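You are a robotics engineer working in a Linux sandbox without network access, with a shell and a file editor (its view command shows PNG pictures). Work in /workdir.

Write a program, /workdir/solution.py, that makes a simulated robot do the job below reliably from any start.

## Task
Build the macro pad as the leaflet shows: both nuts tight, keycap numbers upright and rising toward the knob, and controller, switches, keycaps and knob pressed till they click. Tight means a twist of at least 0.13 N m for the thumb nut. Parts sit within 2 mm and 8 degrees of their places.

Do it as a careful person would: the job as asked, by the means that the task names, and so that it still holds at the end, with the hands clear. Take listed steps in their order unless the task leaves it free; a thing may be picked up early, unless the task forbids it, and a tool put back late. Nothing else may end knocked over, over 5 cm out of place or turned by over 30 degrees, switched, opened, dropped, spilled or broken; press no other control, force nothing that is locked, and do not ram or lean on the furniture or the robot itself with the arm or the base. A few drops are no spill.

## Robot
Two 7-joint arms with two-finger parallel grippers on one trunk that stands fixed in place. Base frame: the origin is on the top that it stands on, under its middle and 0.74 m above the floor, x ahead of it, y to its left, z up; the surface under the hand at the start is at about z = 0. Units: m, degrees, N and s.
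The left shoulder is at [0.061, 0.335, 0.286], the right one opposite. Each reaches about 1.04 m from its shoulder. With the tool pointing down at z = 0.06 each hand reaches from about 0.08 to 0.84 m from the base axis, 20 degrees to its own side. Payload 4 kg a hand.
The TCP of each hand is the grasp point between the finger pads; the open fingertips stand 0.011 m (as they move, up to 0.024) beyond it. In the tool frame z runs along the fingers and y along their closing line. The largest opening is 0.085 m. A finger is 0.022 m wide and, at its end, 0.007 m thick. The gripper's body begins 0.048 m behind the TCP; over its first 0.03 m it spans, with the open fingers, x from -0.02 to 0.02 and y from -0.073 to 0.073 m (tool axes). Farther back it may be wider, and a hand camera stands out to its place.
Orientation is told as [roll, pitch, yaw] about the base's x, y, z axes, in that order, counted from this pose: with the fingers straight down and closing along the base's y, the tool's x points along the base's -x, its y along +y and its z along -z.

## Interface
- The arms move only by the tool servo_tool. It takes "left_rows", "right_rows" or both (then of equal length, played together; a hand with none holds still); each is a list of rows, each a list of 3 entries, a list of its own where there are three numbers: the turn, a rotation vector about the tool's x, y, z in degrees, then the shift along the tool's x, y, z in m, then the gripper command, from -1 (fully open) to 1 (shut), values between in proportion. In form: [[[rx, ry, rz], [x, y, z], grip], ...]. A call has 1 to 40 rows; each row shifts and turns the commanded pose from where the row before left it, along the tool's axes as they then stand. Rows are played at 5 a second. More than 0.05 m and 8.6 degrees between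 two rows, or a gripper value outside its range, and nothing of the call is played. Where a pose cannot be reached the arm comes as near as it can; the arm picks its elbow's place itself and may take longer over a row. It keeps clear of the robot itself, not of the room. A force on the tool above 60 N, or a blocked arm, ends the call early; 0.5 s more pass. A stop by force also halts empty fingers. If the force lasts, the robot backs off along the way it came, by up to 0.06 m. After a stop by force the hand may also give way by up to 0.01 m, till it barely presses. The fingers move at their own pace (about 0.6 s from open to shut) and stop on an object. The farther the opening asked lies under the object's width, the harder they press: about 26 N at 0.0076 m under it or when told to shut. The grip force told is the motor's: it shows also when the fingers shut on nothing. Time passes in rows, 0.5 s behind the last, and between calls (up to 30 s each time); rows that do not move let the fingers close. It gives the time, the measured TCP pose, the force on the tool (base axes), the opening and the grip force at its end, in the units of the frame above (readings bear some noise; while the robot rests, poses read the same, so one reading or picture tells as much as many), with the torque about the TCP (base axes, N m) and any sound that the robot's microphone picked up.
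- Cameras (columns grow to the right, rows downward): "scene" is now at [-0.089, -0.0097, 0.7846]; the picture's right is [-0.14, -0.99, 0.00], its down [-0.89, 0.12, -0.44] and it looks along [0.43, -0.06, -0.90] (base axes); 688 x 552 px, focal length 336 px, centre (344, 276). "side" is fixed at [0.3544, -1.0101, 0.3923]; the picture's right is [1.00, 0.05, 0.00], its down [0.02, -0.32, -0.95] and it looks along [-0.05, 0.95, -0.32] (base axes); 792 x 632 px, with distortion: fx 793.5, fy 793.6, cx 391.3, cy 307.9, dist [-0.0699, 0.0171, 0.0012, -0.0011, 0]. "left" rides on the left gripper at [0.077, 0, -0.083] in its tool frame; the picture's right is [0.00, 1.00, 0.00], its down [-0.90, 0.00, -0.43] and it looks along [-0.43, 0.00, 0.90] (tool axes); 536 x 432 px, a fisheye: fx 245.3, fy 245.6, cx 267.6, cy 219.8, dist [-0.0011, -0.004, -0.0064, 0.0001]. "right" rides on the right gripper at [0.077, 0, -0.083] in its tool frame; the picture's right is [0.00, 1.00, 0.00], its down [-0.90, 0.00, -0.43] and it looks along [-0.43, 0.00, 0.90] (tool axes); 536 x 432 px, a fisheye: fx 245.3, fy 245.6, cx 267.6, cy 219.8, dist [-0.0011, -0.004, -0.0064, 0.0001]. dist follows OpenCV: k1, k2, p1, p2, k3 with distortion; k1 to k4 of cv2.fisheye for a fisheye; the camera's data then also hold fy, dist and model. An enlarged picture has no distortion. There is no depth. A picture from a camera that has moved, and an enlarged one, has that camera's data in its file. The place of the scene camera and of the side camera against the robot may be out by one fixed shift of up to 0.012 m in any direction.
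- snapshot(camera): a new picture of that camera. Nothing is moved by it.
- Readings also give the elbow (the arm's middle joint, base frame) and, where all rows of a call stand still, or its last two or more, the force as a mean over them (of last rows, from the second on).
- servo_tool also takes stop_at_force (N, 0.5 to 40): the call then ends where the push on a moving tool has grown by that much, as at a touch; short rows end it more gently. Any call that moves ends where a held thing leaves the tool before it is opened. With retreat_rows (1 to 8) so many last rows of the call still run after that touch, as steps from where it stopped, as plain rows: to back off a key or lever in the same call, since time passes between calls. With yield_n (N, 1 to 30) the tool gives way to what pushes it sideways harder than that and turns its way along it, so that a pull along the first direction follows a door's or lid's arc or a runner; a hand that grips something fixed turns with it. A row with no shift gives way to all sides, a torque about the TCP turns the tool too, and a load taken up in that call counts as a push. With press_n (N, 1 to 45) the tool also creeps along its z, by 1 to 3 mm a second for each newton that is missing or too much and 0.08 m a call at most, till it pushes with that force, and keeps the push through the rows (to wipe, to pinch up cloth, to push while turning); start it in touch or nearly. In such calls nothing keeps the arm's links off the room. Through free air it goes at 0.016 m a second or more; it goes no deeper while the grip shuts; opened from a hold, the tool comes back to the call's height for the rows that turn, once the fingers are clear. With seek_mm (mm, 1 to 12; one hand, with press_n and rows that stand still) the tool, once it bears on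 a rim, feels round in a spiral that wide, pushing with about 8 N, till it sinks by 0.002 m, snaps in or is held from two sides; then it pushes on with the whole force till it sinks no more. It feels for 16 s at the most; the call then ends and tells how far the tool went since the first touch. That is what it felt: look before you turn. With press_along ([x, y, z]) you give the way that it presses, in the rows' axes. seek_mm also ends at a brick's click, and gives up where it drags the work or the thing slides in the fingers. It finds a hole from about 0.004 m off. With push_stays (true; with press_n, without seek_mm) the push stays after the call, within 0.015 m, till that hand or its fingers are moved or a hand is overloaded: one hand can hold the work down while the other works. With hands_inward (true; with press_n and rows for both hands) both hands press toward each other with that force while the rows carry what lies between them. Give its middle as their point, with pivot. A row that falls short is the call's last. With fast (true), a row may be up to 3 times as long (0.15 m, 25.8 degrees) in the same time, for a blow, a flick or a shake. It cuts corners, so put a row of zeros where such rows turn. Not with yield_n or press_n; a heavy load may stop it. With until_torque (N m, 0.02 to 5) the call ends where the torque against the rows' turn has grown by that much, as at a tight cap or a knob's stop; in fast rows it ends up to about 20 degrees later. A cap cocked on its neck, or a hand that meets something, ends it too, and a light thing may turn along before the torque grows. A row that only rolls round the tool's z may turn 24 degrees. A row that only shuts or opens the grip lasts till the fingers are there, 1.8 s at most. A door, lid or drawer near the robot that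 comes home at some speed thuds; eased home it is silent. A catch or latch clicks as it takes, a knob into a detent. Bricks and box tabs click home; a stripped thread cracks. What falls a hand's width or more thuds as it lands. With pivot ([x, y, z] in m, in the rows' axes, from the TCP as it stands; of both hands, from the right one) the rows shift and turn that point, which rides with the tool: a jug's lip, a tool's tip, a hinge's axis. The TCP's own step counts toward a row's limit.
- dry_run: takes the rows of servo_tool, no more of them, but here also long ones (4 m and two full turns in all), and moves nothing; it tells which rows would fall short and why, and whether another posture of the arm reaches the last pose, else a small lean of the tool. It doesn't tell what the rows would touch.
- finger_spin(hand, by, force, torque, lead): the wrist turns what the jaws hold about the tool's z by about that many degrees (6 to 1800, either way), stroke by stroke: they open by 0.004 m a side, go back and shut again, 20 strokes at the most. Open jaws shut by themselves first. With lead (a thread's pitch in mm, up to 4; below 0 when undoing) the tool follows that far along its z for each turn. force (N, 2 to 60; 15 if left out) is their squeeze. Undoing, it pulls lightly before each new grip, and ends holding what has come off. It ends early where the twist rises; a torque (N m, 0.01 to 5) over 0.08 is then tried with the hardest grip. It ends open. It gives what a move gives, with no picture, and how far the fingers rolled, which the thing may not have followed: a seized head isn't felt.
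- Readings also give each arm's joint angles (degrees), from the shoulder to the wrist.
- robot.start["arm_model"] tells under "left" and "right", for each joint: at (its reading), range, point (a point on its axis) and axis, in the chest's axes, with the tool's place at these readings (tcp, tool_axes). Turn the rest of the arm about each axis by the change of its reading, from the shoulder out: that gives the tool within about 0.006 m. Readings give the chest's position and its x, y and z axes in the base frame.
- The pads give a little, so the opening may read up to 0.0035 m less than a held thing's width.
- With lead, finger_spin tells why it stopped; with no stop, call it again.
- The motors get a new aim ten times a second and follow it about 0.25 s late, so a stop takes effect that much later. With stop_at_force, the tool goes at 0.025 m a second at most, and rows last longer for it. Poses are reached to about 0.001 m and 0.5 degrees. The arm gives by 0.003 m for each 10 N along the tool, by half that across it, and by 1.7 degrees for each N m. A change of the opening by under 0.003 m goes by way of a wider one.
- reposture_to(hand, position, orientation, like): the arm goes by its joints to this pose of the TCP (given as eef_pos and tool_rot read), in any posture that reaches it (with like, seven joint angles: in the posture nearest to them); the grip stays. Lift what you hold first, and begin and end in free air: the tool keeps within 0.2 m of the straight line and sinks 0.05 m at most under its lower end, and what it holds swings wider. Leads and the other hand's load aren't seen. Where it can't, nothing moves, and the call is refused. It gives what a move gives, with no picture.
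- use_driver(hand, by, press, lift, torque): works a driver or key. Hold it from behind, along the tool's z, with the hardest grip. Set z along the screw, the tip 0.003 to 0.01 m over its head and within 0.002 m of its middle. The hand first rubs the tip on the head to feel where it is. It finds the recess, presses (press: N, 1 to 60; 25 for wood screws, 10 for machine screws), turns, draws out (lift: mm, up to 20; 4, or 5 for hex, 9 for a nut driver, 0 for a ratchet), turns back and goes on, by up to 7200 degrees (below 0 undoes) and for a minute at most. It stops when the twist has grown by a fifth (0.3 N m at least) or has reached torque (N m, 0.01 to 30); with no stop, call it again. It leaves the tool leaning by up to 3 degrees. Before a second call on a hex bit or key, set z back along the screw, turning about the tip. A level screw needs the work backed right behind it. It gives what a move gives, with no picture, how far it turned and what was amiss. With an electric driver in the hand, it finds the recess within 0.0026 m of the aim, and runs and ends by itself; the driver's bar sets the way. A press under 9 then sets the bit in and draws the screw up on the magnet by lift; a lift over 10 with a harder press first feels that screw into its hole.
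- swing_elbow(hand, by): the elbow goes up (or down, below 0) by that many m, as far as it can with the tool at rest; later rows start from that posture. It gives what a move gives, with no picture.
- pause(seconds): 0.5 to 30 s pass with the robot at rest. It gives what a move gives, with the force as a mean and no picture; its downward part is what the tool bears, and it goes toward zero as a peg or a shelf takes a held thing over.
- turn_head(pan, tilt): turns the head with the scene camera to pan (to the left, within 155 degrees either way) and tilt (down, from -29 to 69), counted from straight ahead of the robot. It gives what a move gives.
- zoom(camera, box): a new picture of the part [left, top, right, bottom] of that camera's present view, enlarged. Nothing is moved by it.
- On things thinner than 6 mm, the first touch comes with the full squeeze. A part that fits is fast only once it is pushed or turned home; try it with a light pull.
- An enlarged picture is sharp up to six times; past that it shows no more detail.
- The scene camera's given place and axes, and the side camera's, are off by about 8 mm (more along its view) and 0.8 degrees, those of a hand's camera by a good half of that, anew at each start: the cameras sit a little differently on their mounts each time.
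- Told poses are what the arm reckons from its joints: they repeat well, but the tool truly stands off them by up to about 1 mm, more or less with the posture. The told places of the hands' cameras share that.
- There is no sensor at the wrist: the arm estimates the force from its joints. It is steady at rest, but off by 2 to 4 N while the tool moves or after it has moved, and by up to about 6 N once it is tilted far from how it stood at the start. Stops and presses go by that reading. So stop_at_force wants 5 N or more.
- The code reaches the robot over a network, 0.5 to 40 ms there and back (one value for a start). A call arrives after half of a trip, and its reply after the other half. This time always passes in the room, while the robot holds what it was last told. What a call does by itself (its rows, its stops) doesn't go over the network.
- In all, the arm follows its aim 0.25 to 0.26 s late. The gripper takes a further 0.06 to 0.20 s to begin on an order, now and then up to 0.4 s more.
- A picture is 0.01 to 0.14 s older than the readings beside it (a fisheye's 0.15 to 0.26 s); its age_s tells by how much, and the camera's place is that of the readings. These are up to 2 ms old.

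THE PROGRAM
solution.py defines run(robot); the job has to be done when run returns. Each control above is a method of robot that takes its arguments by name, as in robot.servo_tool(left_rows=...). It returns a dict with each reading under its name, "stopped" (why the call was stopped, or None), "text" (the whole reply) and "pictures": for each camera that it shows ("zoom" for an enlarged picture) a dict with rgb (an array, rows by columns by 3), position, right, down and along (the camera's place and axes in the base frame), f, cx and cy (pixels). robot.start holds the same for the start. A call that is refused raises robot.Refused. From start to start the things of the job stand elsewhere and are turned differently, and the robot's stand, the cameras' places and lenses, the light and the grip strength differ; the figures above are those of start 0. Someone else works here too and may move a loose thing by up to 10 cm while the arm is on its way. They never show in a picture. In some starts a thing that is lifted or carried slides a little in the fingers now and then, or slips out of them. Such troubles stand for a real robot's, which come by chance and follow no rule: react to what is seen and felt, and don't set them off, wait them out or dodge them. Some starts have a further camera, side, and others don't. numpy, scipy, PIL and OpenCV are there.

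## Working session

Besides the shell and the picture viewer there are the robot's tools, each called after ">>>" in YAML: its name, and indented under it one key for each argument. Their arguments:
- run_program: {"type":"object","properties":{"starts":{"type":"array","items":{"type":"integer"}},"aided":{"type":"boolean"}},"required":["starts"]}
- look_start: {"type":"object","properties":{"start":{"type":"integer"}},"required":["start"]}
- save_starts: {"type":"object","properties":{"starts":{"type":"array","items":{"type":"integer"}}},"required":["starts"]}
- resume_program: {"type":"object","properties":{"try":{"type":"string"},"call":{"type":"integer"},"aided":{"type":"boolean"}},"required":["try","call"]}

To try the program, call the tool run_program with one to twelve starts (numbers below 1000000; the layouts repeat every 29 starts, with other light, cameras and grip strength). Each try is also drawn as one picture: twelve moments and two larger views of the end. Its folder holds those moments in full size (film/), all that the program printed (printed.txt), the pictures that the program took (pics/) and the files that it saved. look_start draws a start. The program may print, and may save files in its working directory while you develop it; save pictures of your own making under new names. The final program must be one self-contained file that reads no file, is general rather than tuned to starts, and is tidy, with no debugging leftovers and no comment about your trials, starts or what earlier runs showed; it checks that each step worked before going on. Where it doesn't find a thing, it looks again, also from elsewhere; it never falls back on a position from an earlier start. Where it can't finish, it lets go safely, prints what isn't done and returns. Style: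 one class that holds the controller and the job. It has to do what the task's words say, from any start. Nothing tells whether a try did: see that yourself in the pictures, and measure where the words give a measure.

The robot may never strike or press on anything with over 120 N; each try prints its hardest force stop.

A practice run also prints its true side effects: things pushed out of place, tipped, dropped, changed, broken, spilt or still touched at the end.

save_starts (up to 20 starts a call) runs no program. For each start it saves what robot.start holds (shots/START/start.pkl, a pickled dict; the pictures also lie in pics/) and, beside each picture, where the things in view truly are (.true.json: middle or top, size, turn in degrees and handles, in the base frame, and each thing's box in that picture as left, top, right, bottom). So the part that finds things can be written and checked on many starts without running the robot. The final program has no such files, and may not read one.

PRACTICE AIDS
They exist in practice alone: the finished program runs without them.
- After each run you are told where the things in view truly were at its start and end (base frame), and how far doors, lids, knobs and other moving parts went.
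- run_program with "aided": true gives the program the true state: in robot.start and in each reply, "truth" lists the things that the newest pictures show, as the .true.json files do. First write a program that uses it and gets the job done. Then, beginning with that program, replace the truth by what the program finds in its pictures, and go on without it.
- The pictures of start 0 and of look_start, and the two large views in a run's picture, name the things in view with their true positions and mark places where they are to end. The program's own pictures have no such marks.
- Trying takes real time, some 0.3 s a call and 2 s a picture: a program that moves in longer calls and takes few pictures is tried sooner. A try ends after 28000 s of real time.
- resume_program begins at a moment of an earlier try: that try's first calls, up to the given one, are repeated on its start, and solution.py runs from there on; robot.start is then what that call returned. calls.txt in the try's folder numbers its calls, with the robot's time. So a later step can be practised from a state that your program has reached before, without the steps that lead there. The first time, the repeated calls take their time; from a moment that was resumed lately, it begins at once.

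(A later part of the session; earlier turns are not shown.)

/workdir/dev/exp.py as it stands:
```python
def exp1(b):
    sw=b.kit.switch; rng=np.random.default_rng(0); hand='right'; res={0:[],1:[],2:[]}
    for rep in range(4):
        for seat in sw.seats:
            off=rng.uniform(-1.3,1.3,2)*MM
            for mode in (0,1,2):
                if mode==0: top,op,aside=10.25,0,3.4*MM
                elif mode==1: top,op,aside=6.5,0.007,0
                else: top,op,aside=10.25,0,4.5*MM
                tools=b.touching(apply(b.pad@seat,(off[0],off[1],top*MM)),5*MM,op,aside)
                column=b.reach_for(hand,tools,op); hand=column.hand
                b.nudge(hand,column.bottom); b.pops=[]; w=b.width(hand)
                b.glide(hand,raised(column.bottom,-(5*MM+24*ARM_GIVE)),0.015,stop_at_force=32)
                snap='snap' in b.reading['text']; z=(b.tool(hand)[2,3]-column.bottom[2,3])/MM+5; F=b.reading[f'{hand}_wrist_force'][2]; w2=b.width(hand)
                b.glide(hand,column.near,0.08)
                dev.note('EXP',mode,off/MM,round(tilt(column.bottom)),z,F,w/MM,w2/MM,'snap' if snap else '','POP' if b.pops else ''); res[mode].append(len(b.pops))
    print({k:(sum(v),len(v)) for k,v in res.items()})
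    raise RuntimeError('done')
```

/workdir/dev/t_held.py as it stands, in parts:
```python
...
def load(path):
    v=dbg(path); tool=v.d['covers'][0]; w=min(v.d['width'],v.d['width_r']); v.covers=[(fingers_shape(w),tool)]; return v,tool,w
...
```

View /workdir/runs/041_start148/film.png

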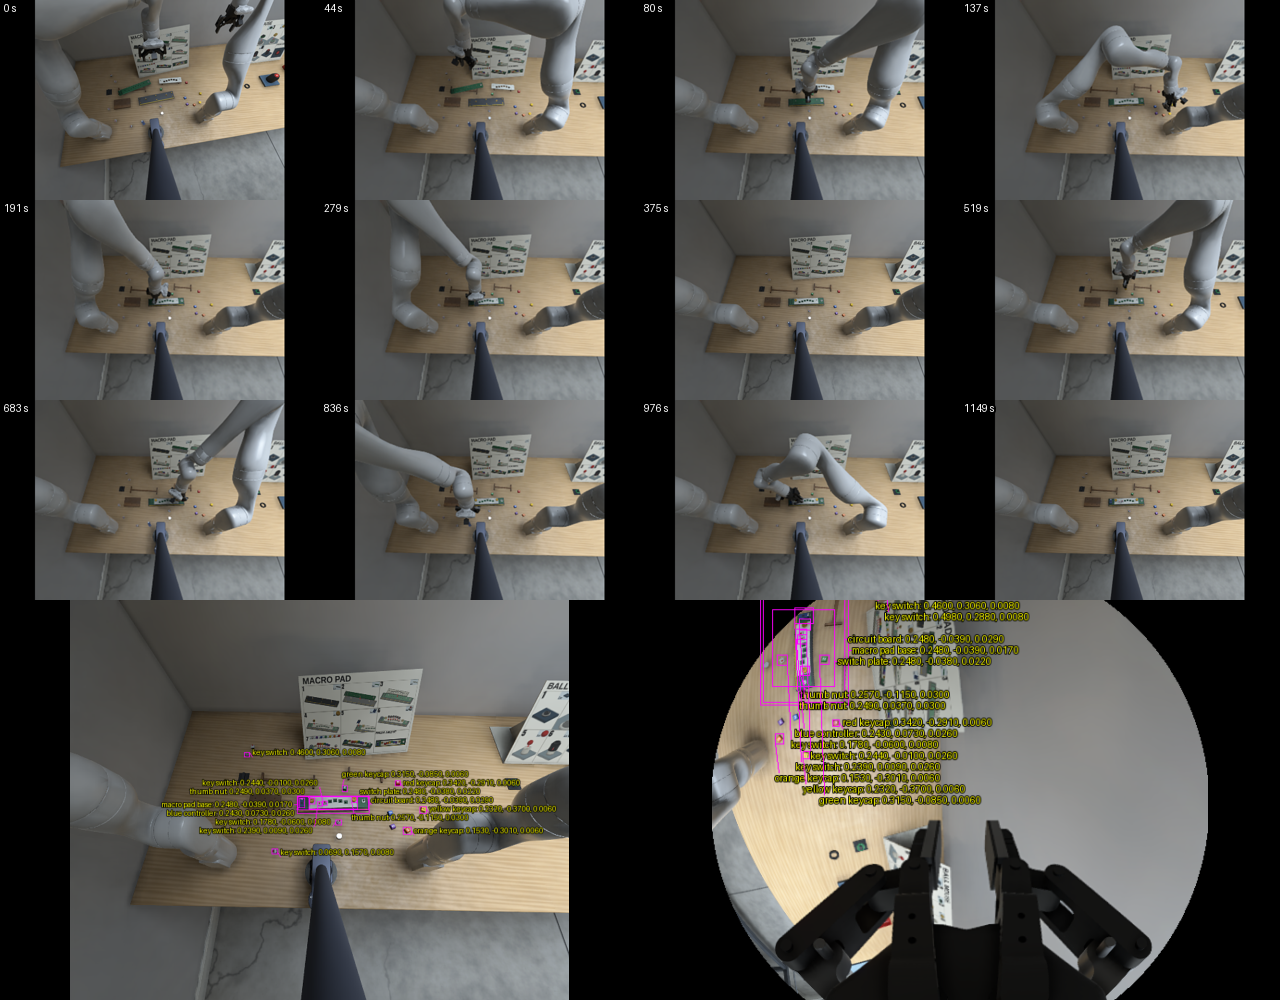

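```bash
cd /workdir; sed -n '315,420p' runs/041_start148/log.txt | cut -c1-260
```

```text
c666 t996 r1570 ===== 7 switch
c666 t996 r1570 via [-26 16 1 111 -1 53 -90]
c671 t1004 r1586 671_switch 0.274 0.498 0.516 [329.3 -722.9 9.2] yaw 179.4 tilt 139.7
c672 t1004 r1613 672_switch 0.326 0.490 0.515 [356.2 -724.7 31.5] yaw 86.6 tilt 144.5
c673 t1004 r1632 673_switch 0.304 0.486 0.495 [328.4 -752.6 30.4] yaw 3.4 tilt 147.2
c678 t1038 r1672 678_switch 0.801 0.691 0.691 [437.3 254.5 7.7] yaw -10.2 tilt 28.9
c683 t1062 r1720 drag [-0.01 0.04 0] -0.009 (1.200 0.900 1.800)
c684 t1064 r1722 dragged [-0.01 0.04 -0.01] (2.000 0.800 1.500)
c691 t1073 r1738 691_switch 0.789 0.488 0.610 [434.0 270.4 8.7] yaw -146.8 tilt 75.6
c691 t1073 r1764 grasp right move (-10 30) 8 0.122 3.149 9.096 0.003 [74 62 -0 51 33 67 -97]
c696 t1099 r1784 696_close 0.720 [435.4 269.7 7.2] yaw -146.5 tilt 75.7
c699 t1104 r1786 down None [0.18 -0.49 0.48] (-0.900 -0.100 0.000)
c700 t1105 r1787 shut 0.000 25.400 (-1.300 -1.100 0.300)
c704 t1118 r1796 via [-3 -9 -1 75 3 80 86]
c709 t1124 r1811 709_switch 0.323 0.779 0.552 [370.8 299.1 19.1] yaw -179.7 tilt 140.0
c710 t1124 r1837 710_switch 0.747 0.723 0.448 [459.6 305.5 8.2] yaw 46.5 tilt 31.0
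c711 t1143 r1870 via [-2 -9 -0 75 3 80 86]
```

```bash
cd /workdir; grep -n -i "stop\|force" runs/041_start148/log.txt | head -30 | cut -c1-260; sed -n '279,300p' runs/041_start148/calls.txt | cut -c1-200
```

```text
58:c157 t192 r252 set in stopped in row 5 (left [0.10 0.08 5.28] (2.400 -0.400 0.000)
136:c311 t416 r543 STOP reposture_to stopped (left hand): the arm was blocked; the commanded pose is now the measured one (([0.01 0.48 0.26] [-104.30 -18.10 3 129.50 1 68.70 -13.30]) ([0.40 -0.33 0.66] [2.90 -4.90 2.60 49.80 0.30 105.30 90.10]))
137:c317 t434 r554 STOP reposture_to stopped (left hand): the force on the tool passed its limit at 66 N (the readings are from after the stop); th (([0.40 0.33 0.66] [-3.20 -5.10 -2.20 50.30 -0.70 104.80 90.80]) ([0.40 -0.33 0.66] [3.60 -5 3.30 49.90 0.20 105
138:c318 t436 r554 STOP reposture_to stopped (left hand): the force on the tool passed its limit at 69 N (the readings are from after the stop); th (([0.66 0.34 0.38] [-4.10 26.90 -2.90 60.20 -1.10 75.20 51.50]) ([0.40 -0.33 0.66] [3.60 -5 3.30 49.90 0.20 105.
139:c319 t437 r555 STOP reposture_to stopped (left hand): the force on the tool passed its limit at 75 N (the readings are from after the stop); th (([0.66 0.34 0.39] [-5.10 23.80 -3.30 66 -2.10 68.20 50.40]) ([0.40 -0.33 0.66] [3.60 -4.90 3.30 49.90 0.20 105.
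141:c320 t438 r556 STOP reposture_to stopped (left hand): the force on the tool passed its limit at 83 N (the readings are from after the stop); th (([0.66 0.34 0.38] [-5.10 26.30 -3.40 63.20 -2.90 71 48.20]) ([0.40 -0.33 0.66] [3.60 -5 3.30 49.90 0.30 105.10 
142:c321 t440 r557 STOP reposture_to stopped (left hand): the force on the tool passed its limit at 71 N (the readings are from after the stop); th (([0.65 0.33 0.37] [-3.90 24.30 -4.70 67.40 0.30 68.50 39.40]) ([0.40 -0.33 0.66] [3.60 -5 3.30 49.90 0.30 105.2
143:c322 t441 r558 STOP reposture_to stopped (left hand): the force on the tool passed its limit at 70 N (the readings are from after the stop); th (([0.64 0.34 0.37] [-2.10 25 -3.10 64.60 2.40 73.10 32.50]) ([0.40 -0.33 0.66] [3.60 -4.90 3.30 49.90 0.30 105.2
145:c323 t443 r559 STOP reposture_to stopped (left hand): the force on the tool passed its limit at 65 N (the readings are from after the stop); th (([0.64 0.34 0.37] [-0.60 24.80 -2.10 64.80 4 73.70 27.50]) ([0.40 -0.33 0.66] [3.60 -4.90 3.20 49.90 0.30 105.2
146:c324 t444 r560 STOP reposture_to stopped (left hand): the force on the tool passed its limit at 60 N (the readings are from after the stop); th (([0.63 0.35 0.38] [-0.40 24.10 -1.30 65.40 5.80 74.20 16]) ([0.40 -0.33 0.66] [3.60 -4.90 3.20 49.90 0.30 105.2
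147:c325 t446 r560 STOP reposture_to stopped (left hand): the force on the tool passed its limit at 70 N (the readings are from after the stop); th (([0.64 0.35 0.38] [0.60 23.60 -0.60 66.80 7.20 72.20 8]) ([0.40 -0.33 0.66] [3.60 -4.90 3.20 49.90 0.30 105.20 
165:c386 t538 r633 set in stopped in row 5 (right [-0.20 -0.23 4.33] (-0.200 0.500 0.100)
279 358.7 s zoom
280 364.1 s reposture_to
281 365.1 s pause
282 365.1 s zoom
283 365.2 s zoom
284 372.7 s reposture_to
285 373.7 s turn_head
286 374.7 s pause
287 374.8 s snapshot
288 374.8 s zoom
289 374.9 s zoom
290 375.0 s zoom
291 375.0 s zoom
292 375.1 s zoom
293 375.2 s zoom
294 380.3 s reposture_to
295 381.4 s pause
296 381.4 s zoom
297 387.2 s reposture_to
298 391.2 s reposture_to
299 392.2 s pause
300 392.3 s zoom
```

```bash
cd /workdir; sed -n '115,170p' runs/041_start148/log.txt | cut -c1-420; cat dev/hooks.py
```

```text
c256 t332 r460 256_seated 0.774 [0.4 0.2 0.2] yaw 7.0 tilt 0.3
c256 t332 r460 stroke 213.750 0.233 8.516 16.800 (-2.200 0.000 1.900) -87.680
c256 t332 r460 roll -265 100 [41.20 33.10 -21.50 123.90 26.20 27.20 22.90]
c259 t336 r465 259_pad 0.738 [0.50 -0.12 0.29] [247.4 -37.4 -0.5] yaw -87.4 tilt 0.1
c259 t336 r466 259_seated 0.777 [0.3 0.2 0.3] yaw 5.3 tilt 0.7
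c259 t336 r466 stroke 56.250 0.287 1.630 17.700 (-1.000 4.300 2.700) -87.426
c259 t336 r466 roll -300 50 [30.80 37 -36.60 123.30 42.10 32.80 62.90]
c263 t342 r472 263_pad 0.667 [-0.04 -0.11 -0.28] [247.4 -37.5 -0.8] yaw -87.4 tilt 0.1
c263 t342 r473 263_seated 0.897 [-0.1 0.1 0.7] yaw 7.2 tilt 0.5
c271 t350 r481 271_pad 0.682 [-0.20 -0.12 -0.30] [247.2 -37.6 -1.1] yaw -87.1 tilt 0.2
c271 t350 r482 271_seated 0.774 [0.4 0.6 0.2] yaw 7.3 tilt 0.3
c271 t350 r482 stroke 123.750 0.190 0.169 18.000 (1.000 0.100 -1.100) -87.083
c271 t350 r482 roll -140 220 [64.30 31.10 10.50 124.60 -13.30 25.50 -57.80]
c274 t353 r487 274_pad 0.660 [0.30 0.34 0.05] [247.5 -37.3 -1.0] yaw -87.0 tilt 0.2
c274 t353 r488 274_seated 0.775 [0.2 0.5 -0.1] yaw 5.4 tilt 0.5
c274 t353 r488 stroke 56.250 -0.051 1.941 18.000 (-0.300 -3.000 -0.700) -87.044
c279 t359 r493 279_pad 0.749 [-0.46 -0.35 0.25] [247.0 -37.6 -0.8] yaw -87.6 tilt 0.3
c279 t359 r494 279_seated 0.757 [0.3 0.3 0.5] yaw 6.2 tilt 0.1
c279 t359 r494 off [0.34 0.32 0.54] 0.144 0
c279 t359 r494 ===== 3 nut
c283 t365 r503 283_nut 0.379 0.562 0.625 [233.6 -367.7 8.7] yaw -22.8 tilt 85.7
c311 t416 r543 STOP reposture_to stopped (left hand): the arm was blocked; the commanded pose is now the measured one (([0.01 0.48 0.26] [-104.30 -18.10 3 129.50 1 68.70 -13.30]) ([0.40 -0.33 0.66] [2.90 -4.90 2.60 49.80 0.30 105.30 90.10]))
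c317 t434 r554 STOP reposture_to stopped (left hand): the force on the tool passed its limit at 66 N (the readings are from after the stop); th (([0.40 0.33 0.66] [-3.20 -5.10 -2.20 50.30 -0.70 104.80 90.80]) ([0.40 -0.33 0.66] [3.60 -5 3.30 49.90 0.20 105.10 90]))
c318 t436 r554 STOP reposture_to stopped (left hand): the force on the tool passed its limit at 69 N (the readings are from after the stop); th (([0.66 0.34 0.38] [-4.10 26.90 -2.90 60.20 -1.10 75.20 51.50]) ([0.40 -0.33 0.66] [3.60 -5 3.30 49.90 0.20 105.10 90]))
c319 t437 r555 STOP reposture_to stopped (left hand): the force on the tool passed its limit at 75 N (the readings are from after the stop); th (([0.66 0.34 0.39] [-5.10 23.80 -3.30 66 -2.10 68.20 50.40]) ([0.40 -0.33 0.66] [3.60 -4.90 3.30 49.90 0.20 105.10 90]))
c319 t437 r555 no path [-5 26 -3 63 -3 71 48] [-3 52 0 44 0 84 33]
c320 t438 r556 STOP reposture_to stopped (left hand): the force on the tool passed its limit at 83 N (the readings are from after the stop); th (([0.66 0.34 0.38] [-5.10 26.30 -3.40 63.20 -2.90 71 48.20]) ([0.40 -0.33 0.66] [3.60 -5 3.30 49.90 0.30 105.10 90]))
c321 t440 r557 STOP reposture_to stopped (left hand): the force on the tool passed its limit at 71 N (the readings are from after the stop); th (([0.65 0.33 0.37] [-3.90 24.30 -4.70 67.40 0.30 68.50 39.40]) ([0.40 -0.33 0.66] [3.60 -5 3.30 49.90 0.30 105.20 90]))
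c322 t441 r558 STOP reposture_to stopped (left hand): the force on the tool passed its limit at 70 N (the readings are from after the stop); th (([0.64 0.34 0.37] [-2.10 25 -3.10 64.60 2.40 73.10 32.50]) ([0.40 -0.33 0.66] [3.60 -4.90 3.30 49.90 0.30 105.20 90]))
c322 t441 r558 no path [-1 25 -2 65 4 74 28] [-8 56 0 35 0 89 8]
c323 t443 r559 STOP reposture_to stopped (left hand): the force on the tool passed its limit at 65 N (the readings are from after the stop); th (([0.64 0.34 0.37] [-0.60 24.80 -2.10 64.80 4 73.70 27.50]) ([0.40 -0.33 0.66] [3.60 -4.90 3.20 49.90 0.30 105.20 90]))
c324 t444 r560 STOP reposture_to stopped (left hand): the force on the tool passed its limit at 60 N (the readings are from after the stop); th (([0.63 0.35 0.38] [-0.40 24.10 -1.30 65.40 5.80 74.20 16]) ([0.40 -0.33 0.66] [3.60 -4.90 3.20 49.90 0.30 105.20 90]))
c325 t446 r560 STOP reposture_to stopped (left hand): the force on the tool passed its limit at 70 N (the readings are from after the stop); th (([0.64 0.35 0.38] [0.60 23.60 -0.60 66.80 7.20 72.20 8]) ([0.40 -0.33 0.66] [3.60 -4.90 3.20 49.90 0.30 105.20 89.90]))
c325 t446 r560 no path [3 21 1 73 8 64 2] [-13 55 0 37 -0 88 -17]
c341 t481 r586 341_nut 0.850 0.626 0.784 [204.8 -483.4 0.2] yaw 6.5 tilt 0.3
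c341 t481 r586 grasp right move (85 30) 6 0.790 0.611 3.751 0.039 [-88 35 -26 123 -1 52 148]
c345 t487 r591 345_close 0.921 [205.4 -483.3 -0.1] yaw 6.3 tilt 0.2
c348 t491 r593 down None [0.15 -0.26 -0.46] (-1.400 -0.700 1.300)
c349 t492 r593 shut 0.018 30.300 (-1.500 -0.800 1.000)
c354 t496 r597 354_held 0.865 [0.53 -0.14 -0.62] [-0.61 0.36 -0.52] 0.018
c365 t513 r611 365_nut 0.785 0.639 0.801 [357.7 -37.5 0.2] yaw 19.8 tilt 0.1
c365 t513 r612 grasp right seat (76 0) 0 0.743 0.001 0.405 0.024 [44 32 -0 110 -0 39 32]
c369 t521 r618 369_close 0.862 [358.1 -37.0 -0.6] yaw 19.8 tilt 0.4
c371 t524 r620 down None [0.10 -0.03 0.02] (-0.200 0.000 -0.500)
c372 t526 r620 shut 0.018 31.100 (0.200 0.400 -0.600)
c376 t529 r624 376_held 0.739 [-0.19 -0.07 -0.26] [0.08 -0.33 -0.20] 0.018
c376 t529 r624 seating 0.240 0.000 0.046 [48 21 -0 132 1 27 10] 179.543
c379 t532 r627 379_held 0.780 [0.09 0.16 -0.39] [-0.18 0.04 -0.03] 0.018
c383 t535 r630 383_held 0.792 [0.14 -0.35 0.08] [0.26 -0.30 0.03] 0.018
c383 t535 r630 383_pad 0.748 [0.72 -0.43 0.79] [247.7 -38.1 0.0] yaw -87.3 tilt 0.0
c386 t538 r633 set in stopped in row 5 (right [-0.20 -0.23 4.33] (-0.200 0.500 0.100)
c388 t539 r635 388_held 0.769 [-0.28 -0.00 -0.17] [0.05 -0.01 -2.31] 0.017
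c388 t539 r636 off [0.46 -0.36 4.50] 0.192 0
c388 t539 r636 roll -175 185 [46.90 26.60 -0.70 134.40 1 18.80 9.90]
c391 t543 r642 391_pad 0.699 [0.67 -1.17 -0.33] [248.4 -39.2 -0.3] yaw -87.0 tilt 0.2
c391 t543 r642 391_seated 0.742 [0.2 -0.2 4.0] yaw 19.8 tilt 0.2
# development hooks (exec'd into the dev solution's namespace)
import pickle,os,sys,time,json
class Dev:
    n=0; calls=0; log=None; t=0; cfg={}
    def fmt(s,a):
        if isinstance(a,(float,np.floating)): return f"{a:.3f}"
        if isinstance(a,np.ndarray): return '['+' '.join(f"{x:.2f}" if abs(x)<1e4 and x!=int(x) else f"{x:.0f}" for x in a.ravel())+']'
        if isinstance(a,(tuple,list)): return '('+' '.join(s.fmt(x) for x in a)+')'
        return str(a).split(' hand): the force on the tool changed')[0]
    def note(s,*a):
        if s.log is None: s.log=open('log.txt','w',buffering=1); s.t0=time.time()
        print(f"c{s.calls} t{s.t:.0f} r{time.time()-s.t0:.0f}",*map(s.fmt,a),file=s.log)
    def pp(s,T): return f"[{T[0,3]*1000:.1f} {T[1,3]*1000:.1f} {T[2,3]*1000:.1f}] yaw {heading(T):.1f} tilt {tilt(T):.1f}"
    def called(s,b,control,args,reply):
        s.calls+=1; s.t=reply.get('t',s.t)
        txt=reply.get('text','')
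        if control not in('zoom','snapshot'):
            extra=[l for l in txt.split('\n') if l.strip() and not l.startswith(('t:','left_','right_','chest','head pan','stopped','left joints allow','right joints allow'))]
            extra=[l for l in extra if not l.startswith('stops so far')]
            if extra: s.note('TEXT',control,extra)
        if reply.get('stopped') and 'stop_at_force' not in args: s.note('STOP',control,reply['stopped'][:110],[(b.tool(h)[:3,3],b.joints(h)) for h in HANDS])
    def show(s,name,view,items,*a):
        s.n+=1; name=f"{s.calls:03d}_{name.replace(' ','')}"; s.note(name,*a); os.makedirs('dbg',exist_ok=True)
        im=np.clip(view.rgb[:,:,::-1]*1.35,0,255).astype(np.uint8).copy()
        for model,pose in items:
            idx,px,n=visible_edges(model,pose,view,900)
            if not len(idx): continue
            o,c=nearest_edges(view,px,n,1.5); w=c*np.exp(-0.5*(o/1.5)**2)
            for p,k in zip(px,w): cv2.circle(im,(int(round(p[0]*8)),int(round(p[1]*8))),6,(255,255,0) if k>0.4 else (255,0,255),-1,cv2.LINE_AA,3)
        cv2.imwrite(f'dbg/{name}.jpg',im)
        pickle.dump(dict(png=cv2.imencode('.jpg',view.rgb,[1,97])[1],pose=view.pose,f=view.f,centre=view.centre,poses=[p for _,p in items],covers=[p for _,p in view.covers],width=s.b.reading['left_width'],width_r=s.b.reading['right_width']),open(f'dbg/{name}.pkl','wb'))
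    def peek(s,b,hand,name,point):
        if s.cfg.get('peek'): s.show(name,b.look(hand,point,5),[])
    def drop(s,b,control,args,reply):
        key=len(b.fitted); hand=next((h for h in HANDS if b.held[h]),None); D=s.__dict__.setdefault('drops',{})
        if not hand or key not in s.cfg.get('drop',[]) or control not in('servo_tool','reposture_to') or reply['stopped']: return reply
        if key not in D:
            s.rng=np.random.default_rng(key+int(1e4*abs(b.pad[0,3]))+s.cfg.get('seed',0)); D[key]=int(s.rng.integers(*s.cfg.get('when',[1,7])))
        D[key]-=1
        if D[key]: return reply
        b.reading=reply; T=b.tool(hand); high=T[2,3]>0.085
        a=s.rng.uniform(0,6.3); d=(T[:3,:3].T@np.array([np.cos(a),np.sin(a),0])*0.018*high); g=1-2*min(b.width(hand)+0.008,0.085)/0.085
        rows=[[[0,0,0],(k*d).tolist(),x] for k,x in((1,g),(1,g),(0,g),(-1,g),(-1,g),(0,1),(0,1),(0,1))]
        reply=b.robot.servo_tool(**{f'{hand}_rows':rows}); reply['stopped']='DROP the held thing left the tool'
        return reply
    def state(s,b):
        d={k:v for k,v in vars(b).items() if k not in('install','build','robot','reading','kit','assembly','room','fitted')}
        d['fitted']=[(p.name,seat) for p,seat in b.fitted]
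        d['surveys']=[Record(rgb=v.rgb,pose=v.pose,f=v.f,centre=v.centre) for v in b.surveys[:7]]; d['covers']=b.surveys[0].covers
        return d
    def checkpoint(s,b,part):
        s.note('=====',len(b.fitted),part and part.name)
        if s.cfg.get('save',True): pickle.dump(s.state(b),open(f'state_{s.calls}.pkl','wb'))
        if len(b.fitted)>=s.cfg.get('until',99): raise RuntimeError('until')
    def prepare(s,robot):
        if robot.start['t']>0: robot.start['pictures']=dict(left=None,right=None)
    def restore(s,b):
        s.b=b; s.cfg=json.load(open('/workdir/dev/cfg.json'))
        if s.cfg.get('skip'):
            inner=b.install
            def install(part,seat):
                try: inner(part,seat)
                except RuntimeError as e:
                    s.note('FAILED',part.name,str(e)); print('FAILED',part.name,e)
                    if part.long: raise
                    b.withdraw(); b.note_fitted(part,seat)
            b.install=install
        if b.robot.start['t']>0:
            d=pickle.load(open(s.cfg['state'],'rb')); s.calls=int(s.cfg['state'].split('_')[-1][:-4])
            parts={p.name:p for p,_ in b.steps()}
            d['fitted']=[(parts[n],seat) for n,seat in d['fitted']]
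            d['surveys']=[add_tints(make_view(dict(rgb=v.rgb,f=v.f,cx=v.centre[0]+.5,cy=v.centre[1]+.5),v.pose)) for v in d['surveys']]
            for v in d['surveys']: v.covers=list(d.get('covers',[]))
            d.setdefault('failed_views',[]); d.setdefault('trail',{h:[] for h in HANDS}); d.setdefault('bumps',{h:[] for h in HANDS}); vars(b).update(d); b.update_room(); b.update_assembly(); [discount(v,b.assembly,b.pad) for v in b.surveys[1:]]
            if 'call' in s.cfg:
                b.aim={h:b.tool(h) for h in HANDS}; b.opening={h:b.width(h) for h in HANDS}; s.calls=s.cfg.get('call',s.calls)
            if 'exp' in s.cfg: b.build=lambda: globals()['exp%d'%s.cfg['exp']](b)
dev=Dev()
if os.path.exists('/workdir/dev/exp.py'): exec(open('/workdir/dev/exp.py').read())
```

```bash
cd /workdir; cat src/p3b_find.py
```

```text
# ---------------------------------------------------------------- finding parts by colour
# A tint is log(red / green), log(green / blue) and a little of log(green), less that of the table's wood.

TINTS = {"wood": (0, 0, 0), "brown": (0.11, 0.12, -0.08), "grey": (-0.16, -0.27, 0.04), "dark": (-0.19, -0.3, -0.14),
         "red": (0.66, -0.08, -0.12), "orange": (0.4, 0.4, -0.06), "yellow": (0.05, 0.74, -0.02),
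         "green": (-0.76, 0.13, -0.04), "blue": (-0.42, -0.68, -0.08), "purple": (0.15, -0.7, -0.09)}
DULL = ("grey", "dark")
LEVELS = (0, 0.01, 0.022)  # the heights at which a small part may lie: on the table, on a tray, on the pad


def add_tints(view):
    logs = np.log(view.tone + 5)
    tint = np.dstack([logs[..., 0] - logs[..., 1], logs[..., 1] - logs[..., 2], 0.18 * logs[..., 1]])
    few = np.ascontiguousarray(tint[::4, ::4])
    places = on_level(view, 4 * np.dstack(np.indices(few.shape[:2])[::-1]), 0)
    woody = (np.abs(few[..., :2] - (0.16, 0.28)) < (0.17, 0.18)).all(2)
    between_walls = woody & (np.abs(places[..., :2] - (0.2, -0.2)) < (0.22, 0.58)).all(2)
    woody = between_walls if between_walls.sum() > 0.1 * woody.sum() else woody
    wood = np.zeros_like(few) + (np.median(few[woody], 0) if woody.any() else np.float32([0.14, 0.26, 0.8]))
    for limit, blur in ((0.14, 20), (0.1, 12), (0.07, 8)):
        near = (np.linalg.norm((few - wood)[..., :2], axis=2) < limit).astype(np.float32)
        total = cv2.GaussianBlur(few * near[..., None], (0, 0), blur) + 0.01 * wood
        wood = total / (cv2.GaussianBlur(near, (0, 0), blur)[..., None] + 0.01)
    view.tint = tint - cv2.resize(wood, tuple(view.size))
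    view.novel = off_table(view.tint)
    view.weight, view.on_pad = np.ones_like(view.novel), np.zeros_like(view.novel)
    view.sharpness = cv2.dilate(np.hypot(*np.gradient(logs[..., 1])), np.ones((5, 5), np.uint8))
    return view


def unlike(tint, colour):
    """From 0 where the tint is that of the colour to 1 where it is quite another."""
    wanted = np.float32(TINTS[colour])
    return np.minimum(np.linalg.norm(tint - wanted, axis=-1) / (0.22 + 0.5 * np.linalg.norm(wanted[:2])), 1)


def off_table(tint):
    return np.minimum(unlike(tint, "wood"), unlike(tint, "brown"))


def discount(view, assembly, pose):
    """Takes the pad's own colours as no news where the view shows it; the plate's holes then show the board."""
    canvas = paint(assembly, pose, view, view.novel.shape)
    for number, colour in enumerate(["green", *list(TINTS)[1:]]):
        there = cv2.dilate(np.uint8(canvas == number), np.ones((7, 7))) > 0
        view.novel[there] = np.minimum(view.novel[there], unlike(view.tint[there], colour))
    view.weight[canvas == list(TINTS).index("grey")], view.on_pad[canvas >= 0] = 2.5, 1
    return view


def ground_plan(view, level, cell):
    """The view's tints as from straight above, on a grid of places, and which of these the view shows."""
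    seen = on_level(view, np.array([(0, 0), (0, 1), (1, 0), (1, 1)]) * view.size, level)
    low, high = (np.clip(bound, TABLE_LOW, TABLE_HIGH) for bound in (seen.min(0)[:2], seen.max(0)[:2]))
    x, y = np.meshgrid(*(np.arange(a, b + 2 * cell, cell) for a, b in zip(low, high)), indexing="ij")
    places = np.dstack([x, y, np.full_like(x, level)])
    pixels = project(view, places)
    return Record(places=places, pixels=pixels, tint=sample(view.tint, pixels),
                  shown=((pixels > 0) & (pixels < view.size - 1)).all(2))


def spots(part, view):
    """Places with a patch of the part's colours and size, each with a score and a heading, the best first."""
    cell = 3 * MM if part.long else 1.5 * MM
    plan = ground_plan(view, 0.01, cell)
    gains = sample(view.novel, plan.pixels) - np.min([unlike(plan.tint, colour) for colour in part.colours], axis=0)
    gains = np.float32(np.clip(gains, 0, 1) * sample(view.weight, plan.pixels) * plan.shown)
    half = np.abs(part.model.corners[:, :2]).max(0) if part.long else np.full(2, np.sqrt(part.area) / 2 * MM)
    steps = np.arange(-int(1.1 * half[0] / cell) - 8, int(1.1 * half[0] / cell) + 9) * cell
    grid = np.stack(np.meshgrid(steps, steps, indexing="ij"), -1)
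    headings, scores = range(0, 180, 3) if part.long else [0], []
    for by in headings:
        beyond = (np.abs(grid @ turn("z", by)[:2, :2]) - half).max(2)
        inner, border = beyond < -1 * MM, (beyond > 3.5 * MM) & (beyond < 10 * MM)
        kernel = inner / inner.sum() - border / border.sum()
        scores.append(cv2.filter2D(gains, -1, kernel.astype(np.float32), borderType=cv2.BORDER_CONSTANT))
    best, which = np.max(scores, 0), np.argmax(scores, 0)
    best *= cv2.erode(np.uint8(plan.shown), np.ones((19, 19), np.uint8), borderValue=0)
    best *= best == cv2.dilate(best, np.ones((15, 15))) if part.long else 1
    found = []
    while best.max() > 0.13:
        i, j = np.unravel_index(best.argmax(), best.shape)
        found.append(Record(place=plan.places[i, j], score=float(best[i, j]), heading=headings[which[i, j]]))
        best[max(i - 7, 0):i + 8, max(j - 7, 0):j + 8] = 0
    return found


def window(view, point, half, count):
    """A square part of the view round a point, `half` m to each side, with its gain for each colour."""
    scale = count / 2 / (half * view.f / apply(inverse(view.pose), point)[2])
    corner = project(view, point) - count / 2 / scale
    tint, novel, on_pad = (cv2.warpAffine(image, np.c_[scale * np.eye(2), -scale * corner], (count, count))
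                           for image in (view.tint, view.novel, view.on_pad))
    return Record(pose=view.pose, f=view.f * scale, centre=(view.centre - corner) * scale, count=count,
                  gains=[off_table(tint) - unlike(tint, colour) for colour in TINTS],
                  news=[(novel - unlike(tint, colour)) * (on_pad if colour in DULL else 1) for colour in TINTS])


def paint(model, pose, view, shape):
    """The number of the colour that the model would show at each pixel; -1 where it has none."""
    canvas = np.full(shape, -1, np.int32)
    eye = apply(inverse(pose), view.pose[:3, 3])
    coloured = [piece for piece in model.pieces if piece.colour]
    for piece in sorted(coloured, key=lambda piece: -abs(piece.corners[:, 2].mean().round(6) - eye[2])):
        outline = cv2.convexHull(np.int32(8 * project(view, apply(pose, piece.corners))))
        cv2.fillConvexPoly(canvas, outline, list(TINTS).index(piece.colour), cv2.LINE_8, 3)
    return canvas


def colour_fit(part, pose, patch, margin):
    """The pose, slid by up to `margin` pixels to where the part's colours fit the window best, and how well."""
    inner = Record(pose=patch.pose, f=patch.f, centre=patch.centre - margin)
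    canvas = paint(part.model, pose, inner, (patch.count - 2 * margin,) * 2)
    scores = np.zeros((2 * margin + 1,) * 2, np.float32)
    for number in np.unique(canvas[canvas >= 0]):
        scores += cv2.matchTemplate(patch.gains[number], np.float32(canvas == number), cv2.TM_CCORR)
    _, total, _, at = cv2.minMaxLoc(scores)
    middle = apply(pose, part.middle)
    slid = on_level(patch, project(patch, middle) + at - margin, middle[2])
    return Record(pose=shift(*(slid - middle)) @ pose, total=total, share=total / max(np.sum(canvas >= 0), 1))


def telling_colour(part, pose, patch):
    """How clearly one of the part's colours stands out where the pose puts it; dull ones count only on the pad."""
    canvas = paint(part.model, pose, patch, (patch.count,) * 2)
    return max(float(news[canvas == number].sum() / max(np.sum(canvas == number), 200 if colour in DULL else 40))
               for number, (colour, news) in enumerate(zip(TINTS, patch.news)) if colour in part.colours)


def recognise(part, spot, wide, close):
    """The part's pose at the spot, from a wide and a close view, and how well the edges bear it out."""
    room = (0.025 if part.long else 0.012)
    patch = window(wide, spot.place, part.radius + room, 200 if part.long else 80)
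    margin = int(patch.count / 2 * 0.7 * room / (part.radius + room))
    guesses, leaders = [], []
    for resting in part.restings:
        level, own = abs(resting[2, 2]) > 0.99, []
        for by in (0, 180) if part.long else np.arange(0, part.likeness if level else 360, 15):
            pose = raised(turn("z", spot.heading + by) @ resting, 0.008 * part.long)
            middle = apply(pose, part.middle)
            place = on_level(wide, project(wide, spot.place), middle[2])
            own.append(colour_fit(part, shift(*(place - middle)) @ pose, patch, margin))
        own.sort(key=lambda guess: -guess.total)
        leaders, guesses = leaders + own[:1], guesses + own[1:]
    guesses = leaders + sorted(guesses, key=lambda guess: -guess.total)[:7]
    results, fullest = [], max(1, *(guess.total for guess in leaders))
    for guess, level in itertools.product(guesses, (0, 0.015) if part.long else LEVELS):
        sight = close.pose[:3, 3] - guess.pose[:3, 3]
        pose = shift(*sight * level / sight[2]) @ guess.pose
        if part.long:
            starts = [pose @ shift(x * MM) @ turn("x", by) for x in range(-12, 13, 4) for by in (0, -15, 15)]
            starts.append(fit(part.model, pose, [close], (20, 20, 10, 10, 10, 10), (14, 8, 5)))
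            pose = search(part.model, starts, [close], (10, 10, 8, 8, 8, 8), 2, most=8)
        else:
            pose = fit(part.model, pose, [close], (5, 5, 2, 4, 4, 15), (14, 8, 5, 3, 2, 1.3))
        colours, lowest = colour_fit(part, pose, patch, 1), apply(pose, part.model.corners)[:, 2].min()
        afloat = 0 if part.long else min(20 * abs(lowest), 0.08) + 40 * max(-lowest - 3 * MM, 0)
        results.append(Record(pose=pose, colours=colours.share, patch=patch, support=support(part.model, pose, [close]),
                              score=colours.total / fullest - afloat))
    strongest = max(1, *(result.support for result in results))
    best = max(results, key=lambda result: result.score + 0.6 * result.support / strongest)
    best.edges = match(part.model, best.pose, [close])
    sight, lowest = close.pose[:3, 3] - best.pose[:3, 3], apply(best.pose, part.model.corners)[:, 2].min()
    best.pose = shift(*sight * max(-lowest, 0) / sight[2]) @ best.pose
    return best


def edge_maps(view, margin):
    """For eight directions and each pixel, how clearly edges across that direction show in the square round it."""
    right, down = np.gradient(view.tone, axis=(1, 0))
    total, faint = np.sum(right ** 2 + down ** 2, 2) + 1e-6, 0.06 * (view.tone.mean(2) + 25)
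    maps = []
    for by in np.arange(8) * np.pi / 8:
        across = np.sum((right * np.cos(by) + down * np.sin(by)) ** 2, 2) / total
        clear = np.float32(across ** 4 * total / (total + faint ** 2))
        maps.append(np.pad(cv2.GaussianBlur(cv2.dilate(clear, np.ones((2, 2))), (0, 0), 1), margin))
    return np.lib.stride_tricks.sliding_window_view(np.array(maps), (2 * margin + 1,) * 2, (1, 2))


def recognise_tumbled(part, spot, wide, close):
    """As `recognise`, for a small part that may lie any way up, as it does where it leans on something."""
    rough, margin, patch = coarser(close, 3), 36, window(wide, spot.place, part.radius + 0.012, 80)
    maps, guesses = edge_maps(rough, margin), []
    middle = on_level(wide, project(wide, spot.place), 0.02)

    def judged(pose, edges):
        colours = telling_colour(part, pose, patch)
        return Record(pose=pose, patch=patch, edges=edges, colours=colours, score=edges + min(colours, 0.3))

    def refined(guess, view, leeway, reaches):
        pose = fit(part.model, guess.pose, [view], leeway, reaches)
        return judged(pose, match(part.model, pose, [view]))

    def best(results, count):
        return sorted(results, key=lambda result: -result.score)[:count]

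    for lean, roll in itertools.product(range(0, 181, 15), np.arange(0, part.likeness, 15)):
        for by in np.linspace(0, 360, max(round(24 * np.sin(np.radians(lean))), 1), endpoint=False):
            pose = shift(*middle) @ turn("z", by) @ turn("x", lean) @ turn("z", roll) @ shift(*-part.middle)
            _, pixels, normals = visible_edges(part.model, pose, rough, 260)
            ways = np.round(np.arctan2(normals[:, 1], normals[:, 0]) * 8 / np.pi).astype(int) % 8
            scores = maps[(ways, *pixels.round().astype(int).T[::-1])].sum(0) / max(len(ways), 40)
            _, edges, _, at = cv2.minMaxLoc(scores)
            slid = on_level(rough, project(rough, middle) + at - margin, middle[2])
            guesses.append(judged(shift(*(slid - middle)) @ pose, edges))
    guesses = [refined(guess, rough, (4, 4, 12, 10, 10, 10), (4, 2.5, 1.5)) for guess in best(guesses, 40)]
    return best([refined(guess, close, (3, 3, 8, 6, 6, 6), (5, 3, 2, 1.3)) for guess in best(guesses, 8)], 1)[0]


def read_legend(pose, view):
    """The keycap's pose turned so that its x runs along the writing, and by how much that way wins."""
    steps = np.arange(-5.9, 6, 0.2)
    x, y = np.meshgrid(steps, steps)
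    top = np.dstack([x, y, np.full_like(x, 11.7)]) * MM
    letter = (x > -4.35) & (y > -2.43) & (y < 3.24) & ((x < -3.1) | (x < -0.15) & ((y > 2.25) | (abs(y - 0.08) < 0.46)))
    letter = cv2.GaussianBlur(np.float32(letter), (0, 0), 1)[12:50, 4:31]
    scores = []
    for by in range(0, 360, 90):
        face = sample(view.tone, project(view, apply(pose @ turn("z", by), top)))
        ink = np.linalg.norm(face - np.median(face, axis=(0, 1)), axis=2).astype(np.float32)
        scores.append(cv2.matchTemplate(ink[8:54, :35], letter, cv2.TM_CCOEFF_NORMED).max())
    return pose @ turn("z", 90 * np.argmax(scores)), float(np.diff(np.sort(scores))[-1])


def measure_room(view):
    """Walls, the leaflet and other tall things, as solids, from a view of the whole table."""
    plan = ground_plan(view, 0, 4 * MM)
    x, y = plan.places[..., 0], plan.places[..., 1]
    wood = cv2.morphologyEx(np.uint8((unlike(plan.tint, "wood") < 0.55) & plan.shown), cv2.MORPH_OPEN, np.ones((3, 3)))
    lefts, backs = np.where(wood, y, 0).max(1), np.where(wood, x, 0).max(0)
    left, back = np.percentile(lefts[lefts > 0], 60), np.percentile(backs[backs > 0], 70)
    tall = (wood == 0) & (x > 0.42) & (x < back - 0.02) & (y < left - 0.02) & plan.shown
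    tall = cv2.morphologyEx(np.uint8(tall), cv2.MORPH_OPEN, np.ones((22, 22)), borderValue=0)
    count, numbers = cv2.connectedComponents(tall)
    lean = turn("z", -90) @ turn("x", 60)
    sheet = edge_model(placed([solid(None, oblong(213, 152, at=(0, 152)), -2, 0, edges="t")], lean), 4)
    solids = [block(-1, 2, left, left + 1, 2), block(back - 0.02, back + 1, -2, 2, 2)]
    for number in range(1, count):
        patch = numbers == number
        front = patch & (x < x[patch].min() + 0.07)
        starts = [shift(x[patch].min() + ahead, (y[front].min() + y[front].max()) / 2) for ahead in (0, 0.025, 0.05)]
        poses = [fit(sheet, start, [view], (30, 30, 12, 0.5, 0.5, 10), (12, 8, 5, 3, 2, 1.3)) for start in starts]
        pose, half = max(poses, key=lambda pose: match(sheet, pose, [view])), 213
        if match(sheet, pose, [view]) > 0.6:
            pose = levelled(frame(pose[:3, :3], on_level(view, project(view, pose[:3, 3]), 0)))
        else:
            pose, half = shift(x[patch].min(), (y[patch].min() + y[patch].max()) / 2), np.ptp(y[patch]) / 2 / MM
        solids += placed([solid(None, oblong(90, half, at=(90, 0)), 0, 263, oblong(14, half, at=(166, 0)))], pose)
    return solids
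```

```bash
cd /workdir; ls runs/041_start148 | head -30; ls runs/041_start148/pics | head -30; cat dev/off.py | head -50; ls dev
```

```text
calls.txt
dbg
film
film.png
log.txt
pics
printed.txt
solution.py
state_107.pkl
state_21.pkl
state_279.pkl
state_508.pkl
state_581.pkl
state_61.pkl
state_621.pkl
state_666.pkl
000_left.json
000_left.png
000_right.json
000_right.png
000_scene.json
000_scene.png
000_side.json
000_side.png
005_zoom.json
005_zoom.png
010_zoom.json
010_zoom.png
014_scene.json
014_scene.png
015_zoom.json
015_zoom.png
016_zoom.json
016_zoom.png
017_zoom.json
017_zoom.png
018_zoom.json
018_zoom.png
019_zoom.json
019_zoom.png
020_zoom.json
020_zoom.png
025_zoom.json
025_zoom.png
029_zoom.json
029_zoom.png
# offline builder from a state pkl
import sys,pickle,glob,time
sys.path.insert(0,'/workdir')
exec(open('/workdir/solution.py').read())
exec(open('/workdir/dev/lib.py').read()) if 0 else None
np.set_printoptions(precision=3,suppress=True,linewidth=170)
dev.note=lambda *a: None
def ob(path):
    d=pickle.load(open(path,'rb'))
    b=MacroPadBuilder.__new__(MacroPadBuilder); b.kit=make_kit(); d.setdefault('failed_views',[]); d.setdefault('trail',{h:[] for h in HANDS}); d.setdefault('bumps',{h:[] for h in HANDS}); vars(b).update(d)
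    parts={p.name:p for p,_ in b.steps()}
    b.fitted=[(parts[n],seat) for n,seat in d['fitted']]
    b.surveys=[add_tints(make_view(dict(rgb=v.rgb,f=v.f,cx=v.centre[0]+.5,cy=v.centre[1]+.5),v.pose)) for v in d['surveys']]
    b.reading={}
    for h in HANDS: b.reading.update({f'{h}_width':0.03,f'{h}_joint angles':PARKED})
    b.update_room(); b.update_assembly(); return b
def dbg(path):
    d=pickle.load(open(path,'rb')); rgb=cv2.imdecode(d['png'],1)
    v=add_tints(make_view(dict(rgb=rgb,f=d['f'],cx=d['centre'][0]+.5,cy=d['centre'][1]+.5),d['pose'])); v.poses=d['poses']; v.d=d
    return v
audit.py
calib.py
cams2.pkl
cams2b.pkl
cfg.json
ed.py
exp.py
hooks.py
lib.py
m1.py
m2.py
m3.py
m4.py
m5.py
meas.py
off.py
raw.py
rp.py
s2.pkl
stats.py
t_cam.py
t_cast.py
t_find.py
t_held.py
t_held2.py
t_knob.py
t_pad.py
t_path.py
t_path2.py
t_rec.py
t_reg.py
t_room.py
t_see.py
t_surv.py
t_sw.py
t_tum.py
t_wall.py
t_weak.py
```

```bash
cd /workdir; cat dev/t_wall.py | head -40; cat > /tmp/a.py <<'E'
exec(open('/workdir/dev/off.py').read())
import glob
for r in sorted(glob.glob('/workdir/runs/041_start*')+glob.glob('/workdir/runs/039_start*')):
    f=sorted(glob.glob(r+'/state_*.pkl'),key=lambda s:int(s.split('_')[-1][:-4]))[0]
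    d=pickle.load(open(f,'rb'))
    F=d['furniture']
    print(r[-12:], 'left %.3f back %.3f'%(F[0].corners[:,1].min(),F[1].corners[:,0].min()), 'err',d['scene_error'][:2,3], [ (p.corners.min(0)[:2],p.corners.max(0)[:2]) for p in F[2:]])
E
OMP_NUM_THREADS=1 python3 /tmp/a.py
```

```text
exec(open('/workdir/dev/off.py').read())
import json
from PIL import Image
def pic(run,name):
    d=json.load(open(f'{run}/pics/{name}.json')); d=d.get('camera',d)
    d['rgb']=np.array(Image.open(f'{run}/pics/{name}.png').convert('RGB')); return d
if __name__=='__main__':
    p=pic('runs/032_start45','014_scene'); print({k:v for k,v in p.items() if k!='rgb'})
    v=add_tints(make_view(p)); kit=make_kit()
    room=measure_room(v)
    for s in room: print(s.corners.min(0),s.corners.max(0))
    for s in spots(kit.base,v)[:6]: print(s)
    for px in [(108,122),(60,243),(0,400),(20,345)]: print(px,on_level(v,np.array(px,float),0))
    b=ob('runs/032_start45/state_49.pkl')
    for s in spots(kit.base,v)[:6]: print(b.credit(kit.base,s.place,v))
    whole = Record(**{**vars(kit.base), "model": b.assembly})
    for s in spots(whole,v)[:6]: print(s)
/039_start10 left 0.414 back 0.716 err [0.    0.016] [(array([ 0.493, -0.423]), array([0.678, 0.005]))]
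/039_start15 left 0.714 back 0.728 err [-0.012  0.006] [(array([ 0.496, -0.846]), array([ 0.676, -0.586])), (array([ 0.502, -0.028]), array([0.724, 0.414]))]
/039_start17 left 0.706 back 0.708 err [-0.029 -0.014] [(array([ 0.48 , -0.846]), array([ 0.66 , -0.614])), (array([ 0.491, -0.159]), array([0.688, 0.274]))]
/039_start18 left 0.630 back 0.700 err [ 0.013 -0.005] [(array([ 0.477, -0.151]), array([0.667, 0.279])), (array([ 0.488, -0.846]), array([ 0.668, -0.654]))]
/039_start58 left 0.574 back 0.664 err [-0.     0.001] [(array([ 0.444, -0.846]), array([ 0.624, -0.726])), (array([ 0.469, -0.239]), array([0.671, 0.196]))]
/039_start61 left 0.590 back 0.668 err [ 0.003 -0.006] [(array([ 0.44 , -0.846]), array([ 0.62 , -0.718])), (array([ 0.442, -0.347]), array([0.665, 0.095]))]
/039_start69 left 0.622 back 0.724 err [0.005 0.003] [(array([ 0.468, -0.278]), array([0.676, 0.16 ])), (array([ 0.508, -0.846]), array([ 0.688, -0.678]))]
/039_start70 left 0.794 back 0.656 err [ 0.006 -0.004] [(array([ 0.421, -0.954]), array([ 0.605, -0.526])), (array([ 0.452, -0.078]), array([0.651, 0.356]))]
/039_start71 left 0.730 back 0.724 err [-0.003 -0.002] [(array([ 0.508, -0.846]), array([ 0.688, -0.566])), (array([ 0.516, -0.053]), array([0.724, 0.384]))]
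/039_start72 left 0.706 back 0.696 err [-0.01  -0.009] [(array([ 0.468, -0.846]), array([ 0.648, -0.626])), (array([ 0.465, -0.116]), array([0.648, 0.311]))]
s/039_start8 left 0.622 back 0.704 err [0.011 0.003] [(array([ 0.448, -0.265]), array([0.651, 0.17 ])), (array([ 0.484, -0.846]), array([ 0.664, -0.678]))]
s/039_start9 left 0.750 back 0.712 err [ 0.005 -0.009] [(array([ 0.484, -0.846]), array([ 0.664, -0.566])), (array([ 0.513, -0.094]), array([0.708, 0.338]))]
041_start145 left 0.582 back 0.664 err [0.008 0.005] [(array([ 0.44 , -0.846]), array([ 0.62 , -0.738])), (array([ 0.464, -0.238]), array([0.662, 0.195]))]
041_start146 left 0.622 back 0.728 err [-0.002  0.012] [(array([ 0.504, -0.846]), array([ 0.684, -0.694])), (array([ 0.499, -0.205]), array([0.721, 0.237]))]
041_start147 left 0.586 back 0.676 err [-0.005 -0.001] [(array([ 0.448, -0.846]), array([ 0.628, -0.738])), (array([ 0.456, -0.198]), array([0.668, 0.24 ]))]
041_start148 left 0.854 back 0.884 err [0.007 0.004] [(array([ 0.424, -0.846]), array([ 0.604, -0.718])), (array([ 0.424, -0.846]), array([0.604, 0.822]))]
041_start149 left 0.734 back 0.720 err [-0.004 -0.009] [(array([ 0.494, -0.974]), array([ 0.674, -0.548])), (array([0.508, 0.017]), array([0.709, 0.451]))]
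041_start150 left 0.594 back 0.700 err [ 0.006 -0.017] [(array([ 0.48 , -0.846]), array([ 0.66 , -0.686])), (array([ 0.475, -0.206]), array([0.696, 0.236]))]
041_start151 left 0.742 back 0.700 err [ 0.012 -0.005] [(array([ 0.48 , -0.846]), array([ 0.66 , -0.566])), (array([ 0.517, -0.165]), array([0.71 , 0.266]))]
041_start152 left 0.554 back 0.752 err [-0.015 -0.009] [(array([ 0.535, -0.297]), array([0.732, 0.136]))]
041_start158 left 0.742 back 0.712 err [ 0.011 -0.001] [(array([ 0.492, -0.846]), array([ 0.672, -0.578])), (array([ 0.504, -0.053]), array([0.711, 0.384]))]
041_start159 left 0.686 back 0.664 err [ 0.    -0.002] [(array([ 0.44 , -0.846]), array([ 0.62 , -0.618])), (array([ 0.445, -0.129]), array([0.633, 0.3  ]))]
041_start161 left 0.746 back 0.692 err [ 0.012 -0.007] [(array([ 0.465, -0.977]), array([ 0.651, -0.548])), (array([ 0.509, -0.125]), array([0.698, 0.305]))]
041_start164 left 0.630 back 0.712 err [0.001 0.003] [(array([ 0.488, -0.846]), array([ 0.668, -0.67 ])), (array([ 0.491, -0.204]), array([0.711, 0.237]))]
```

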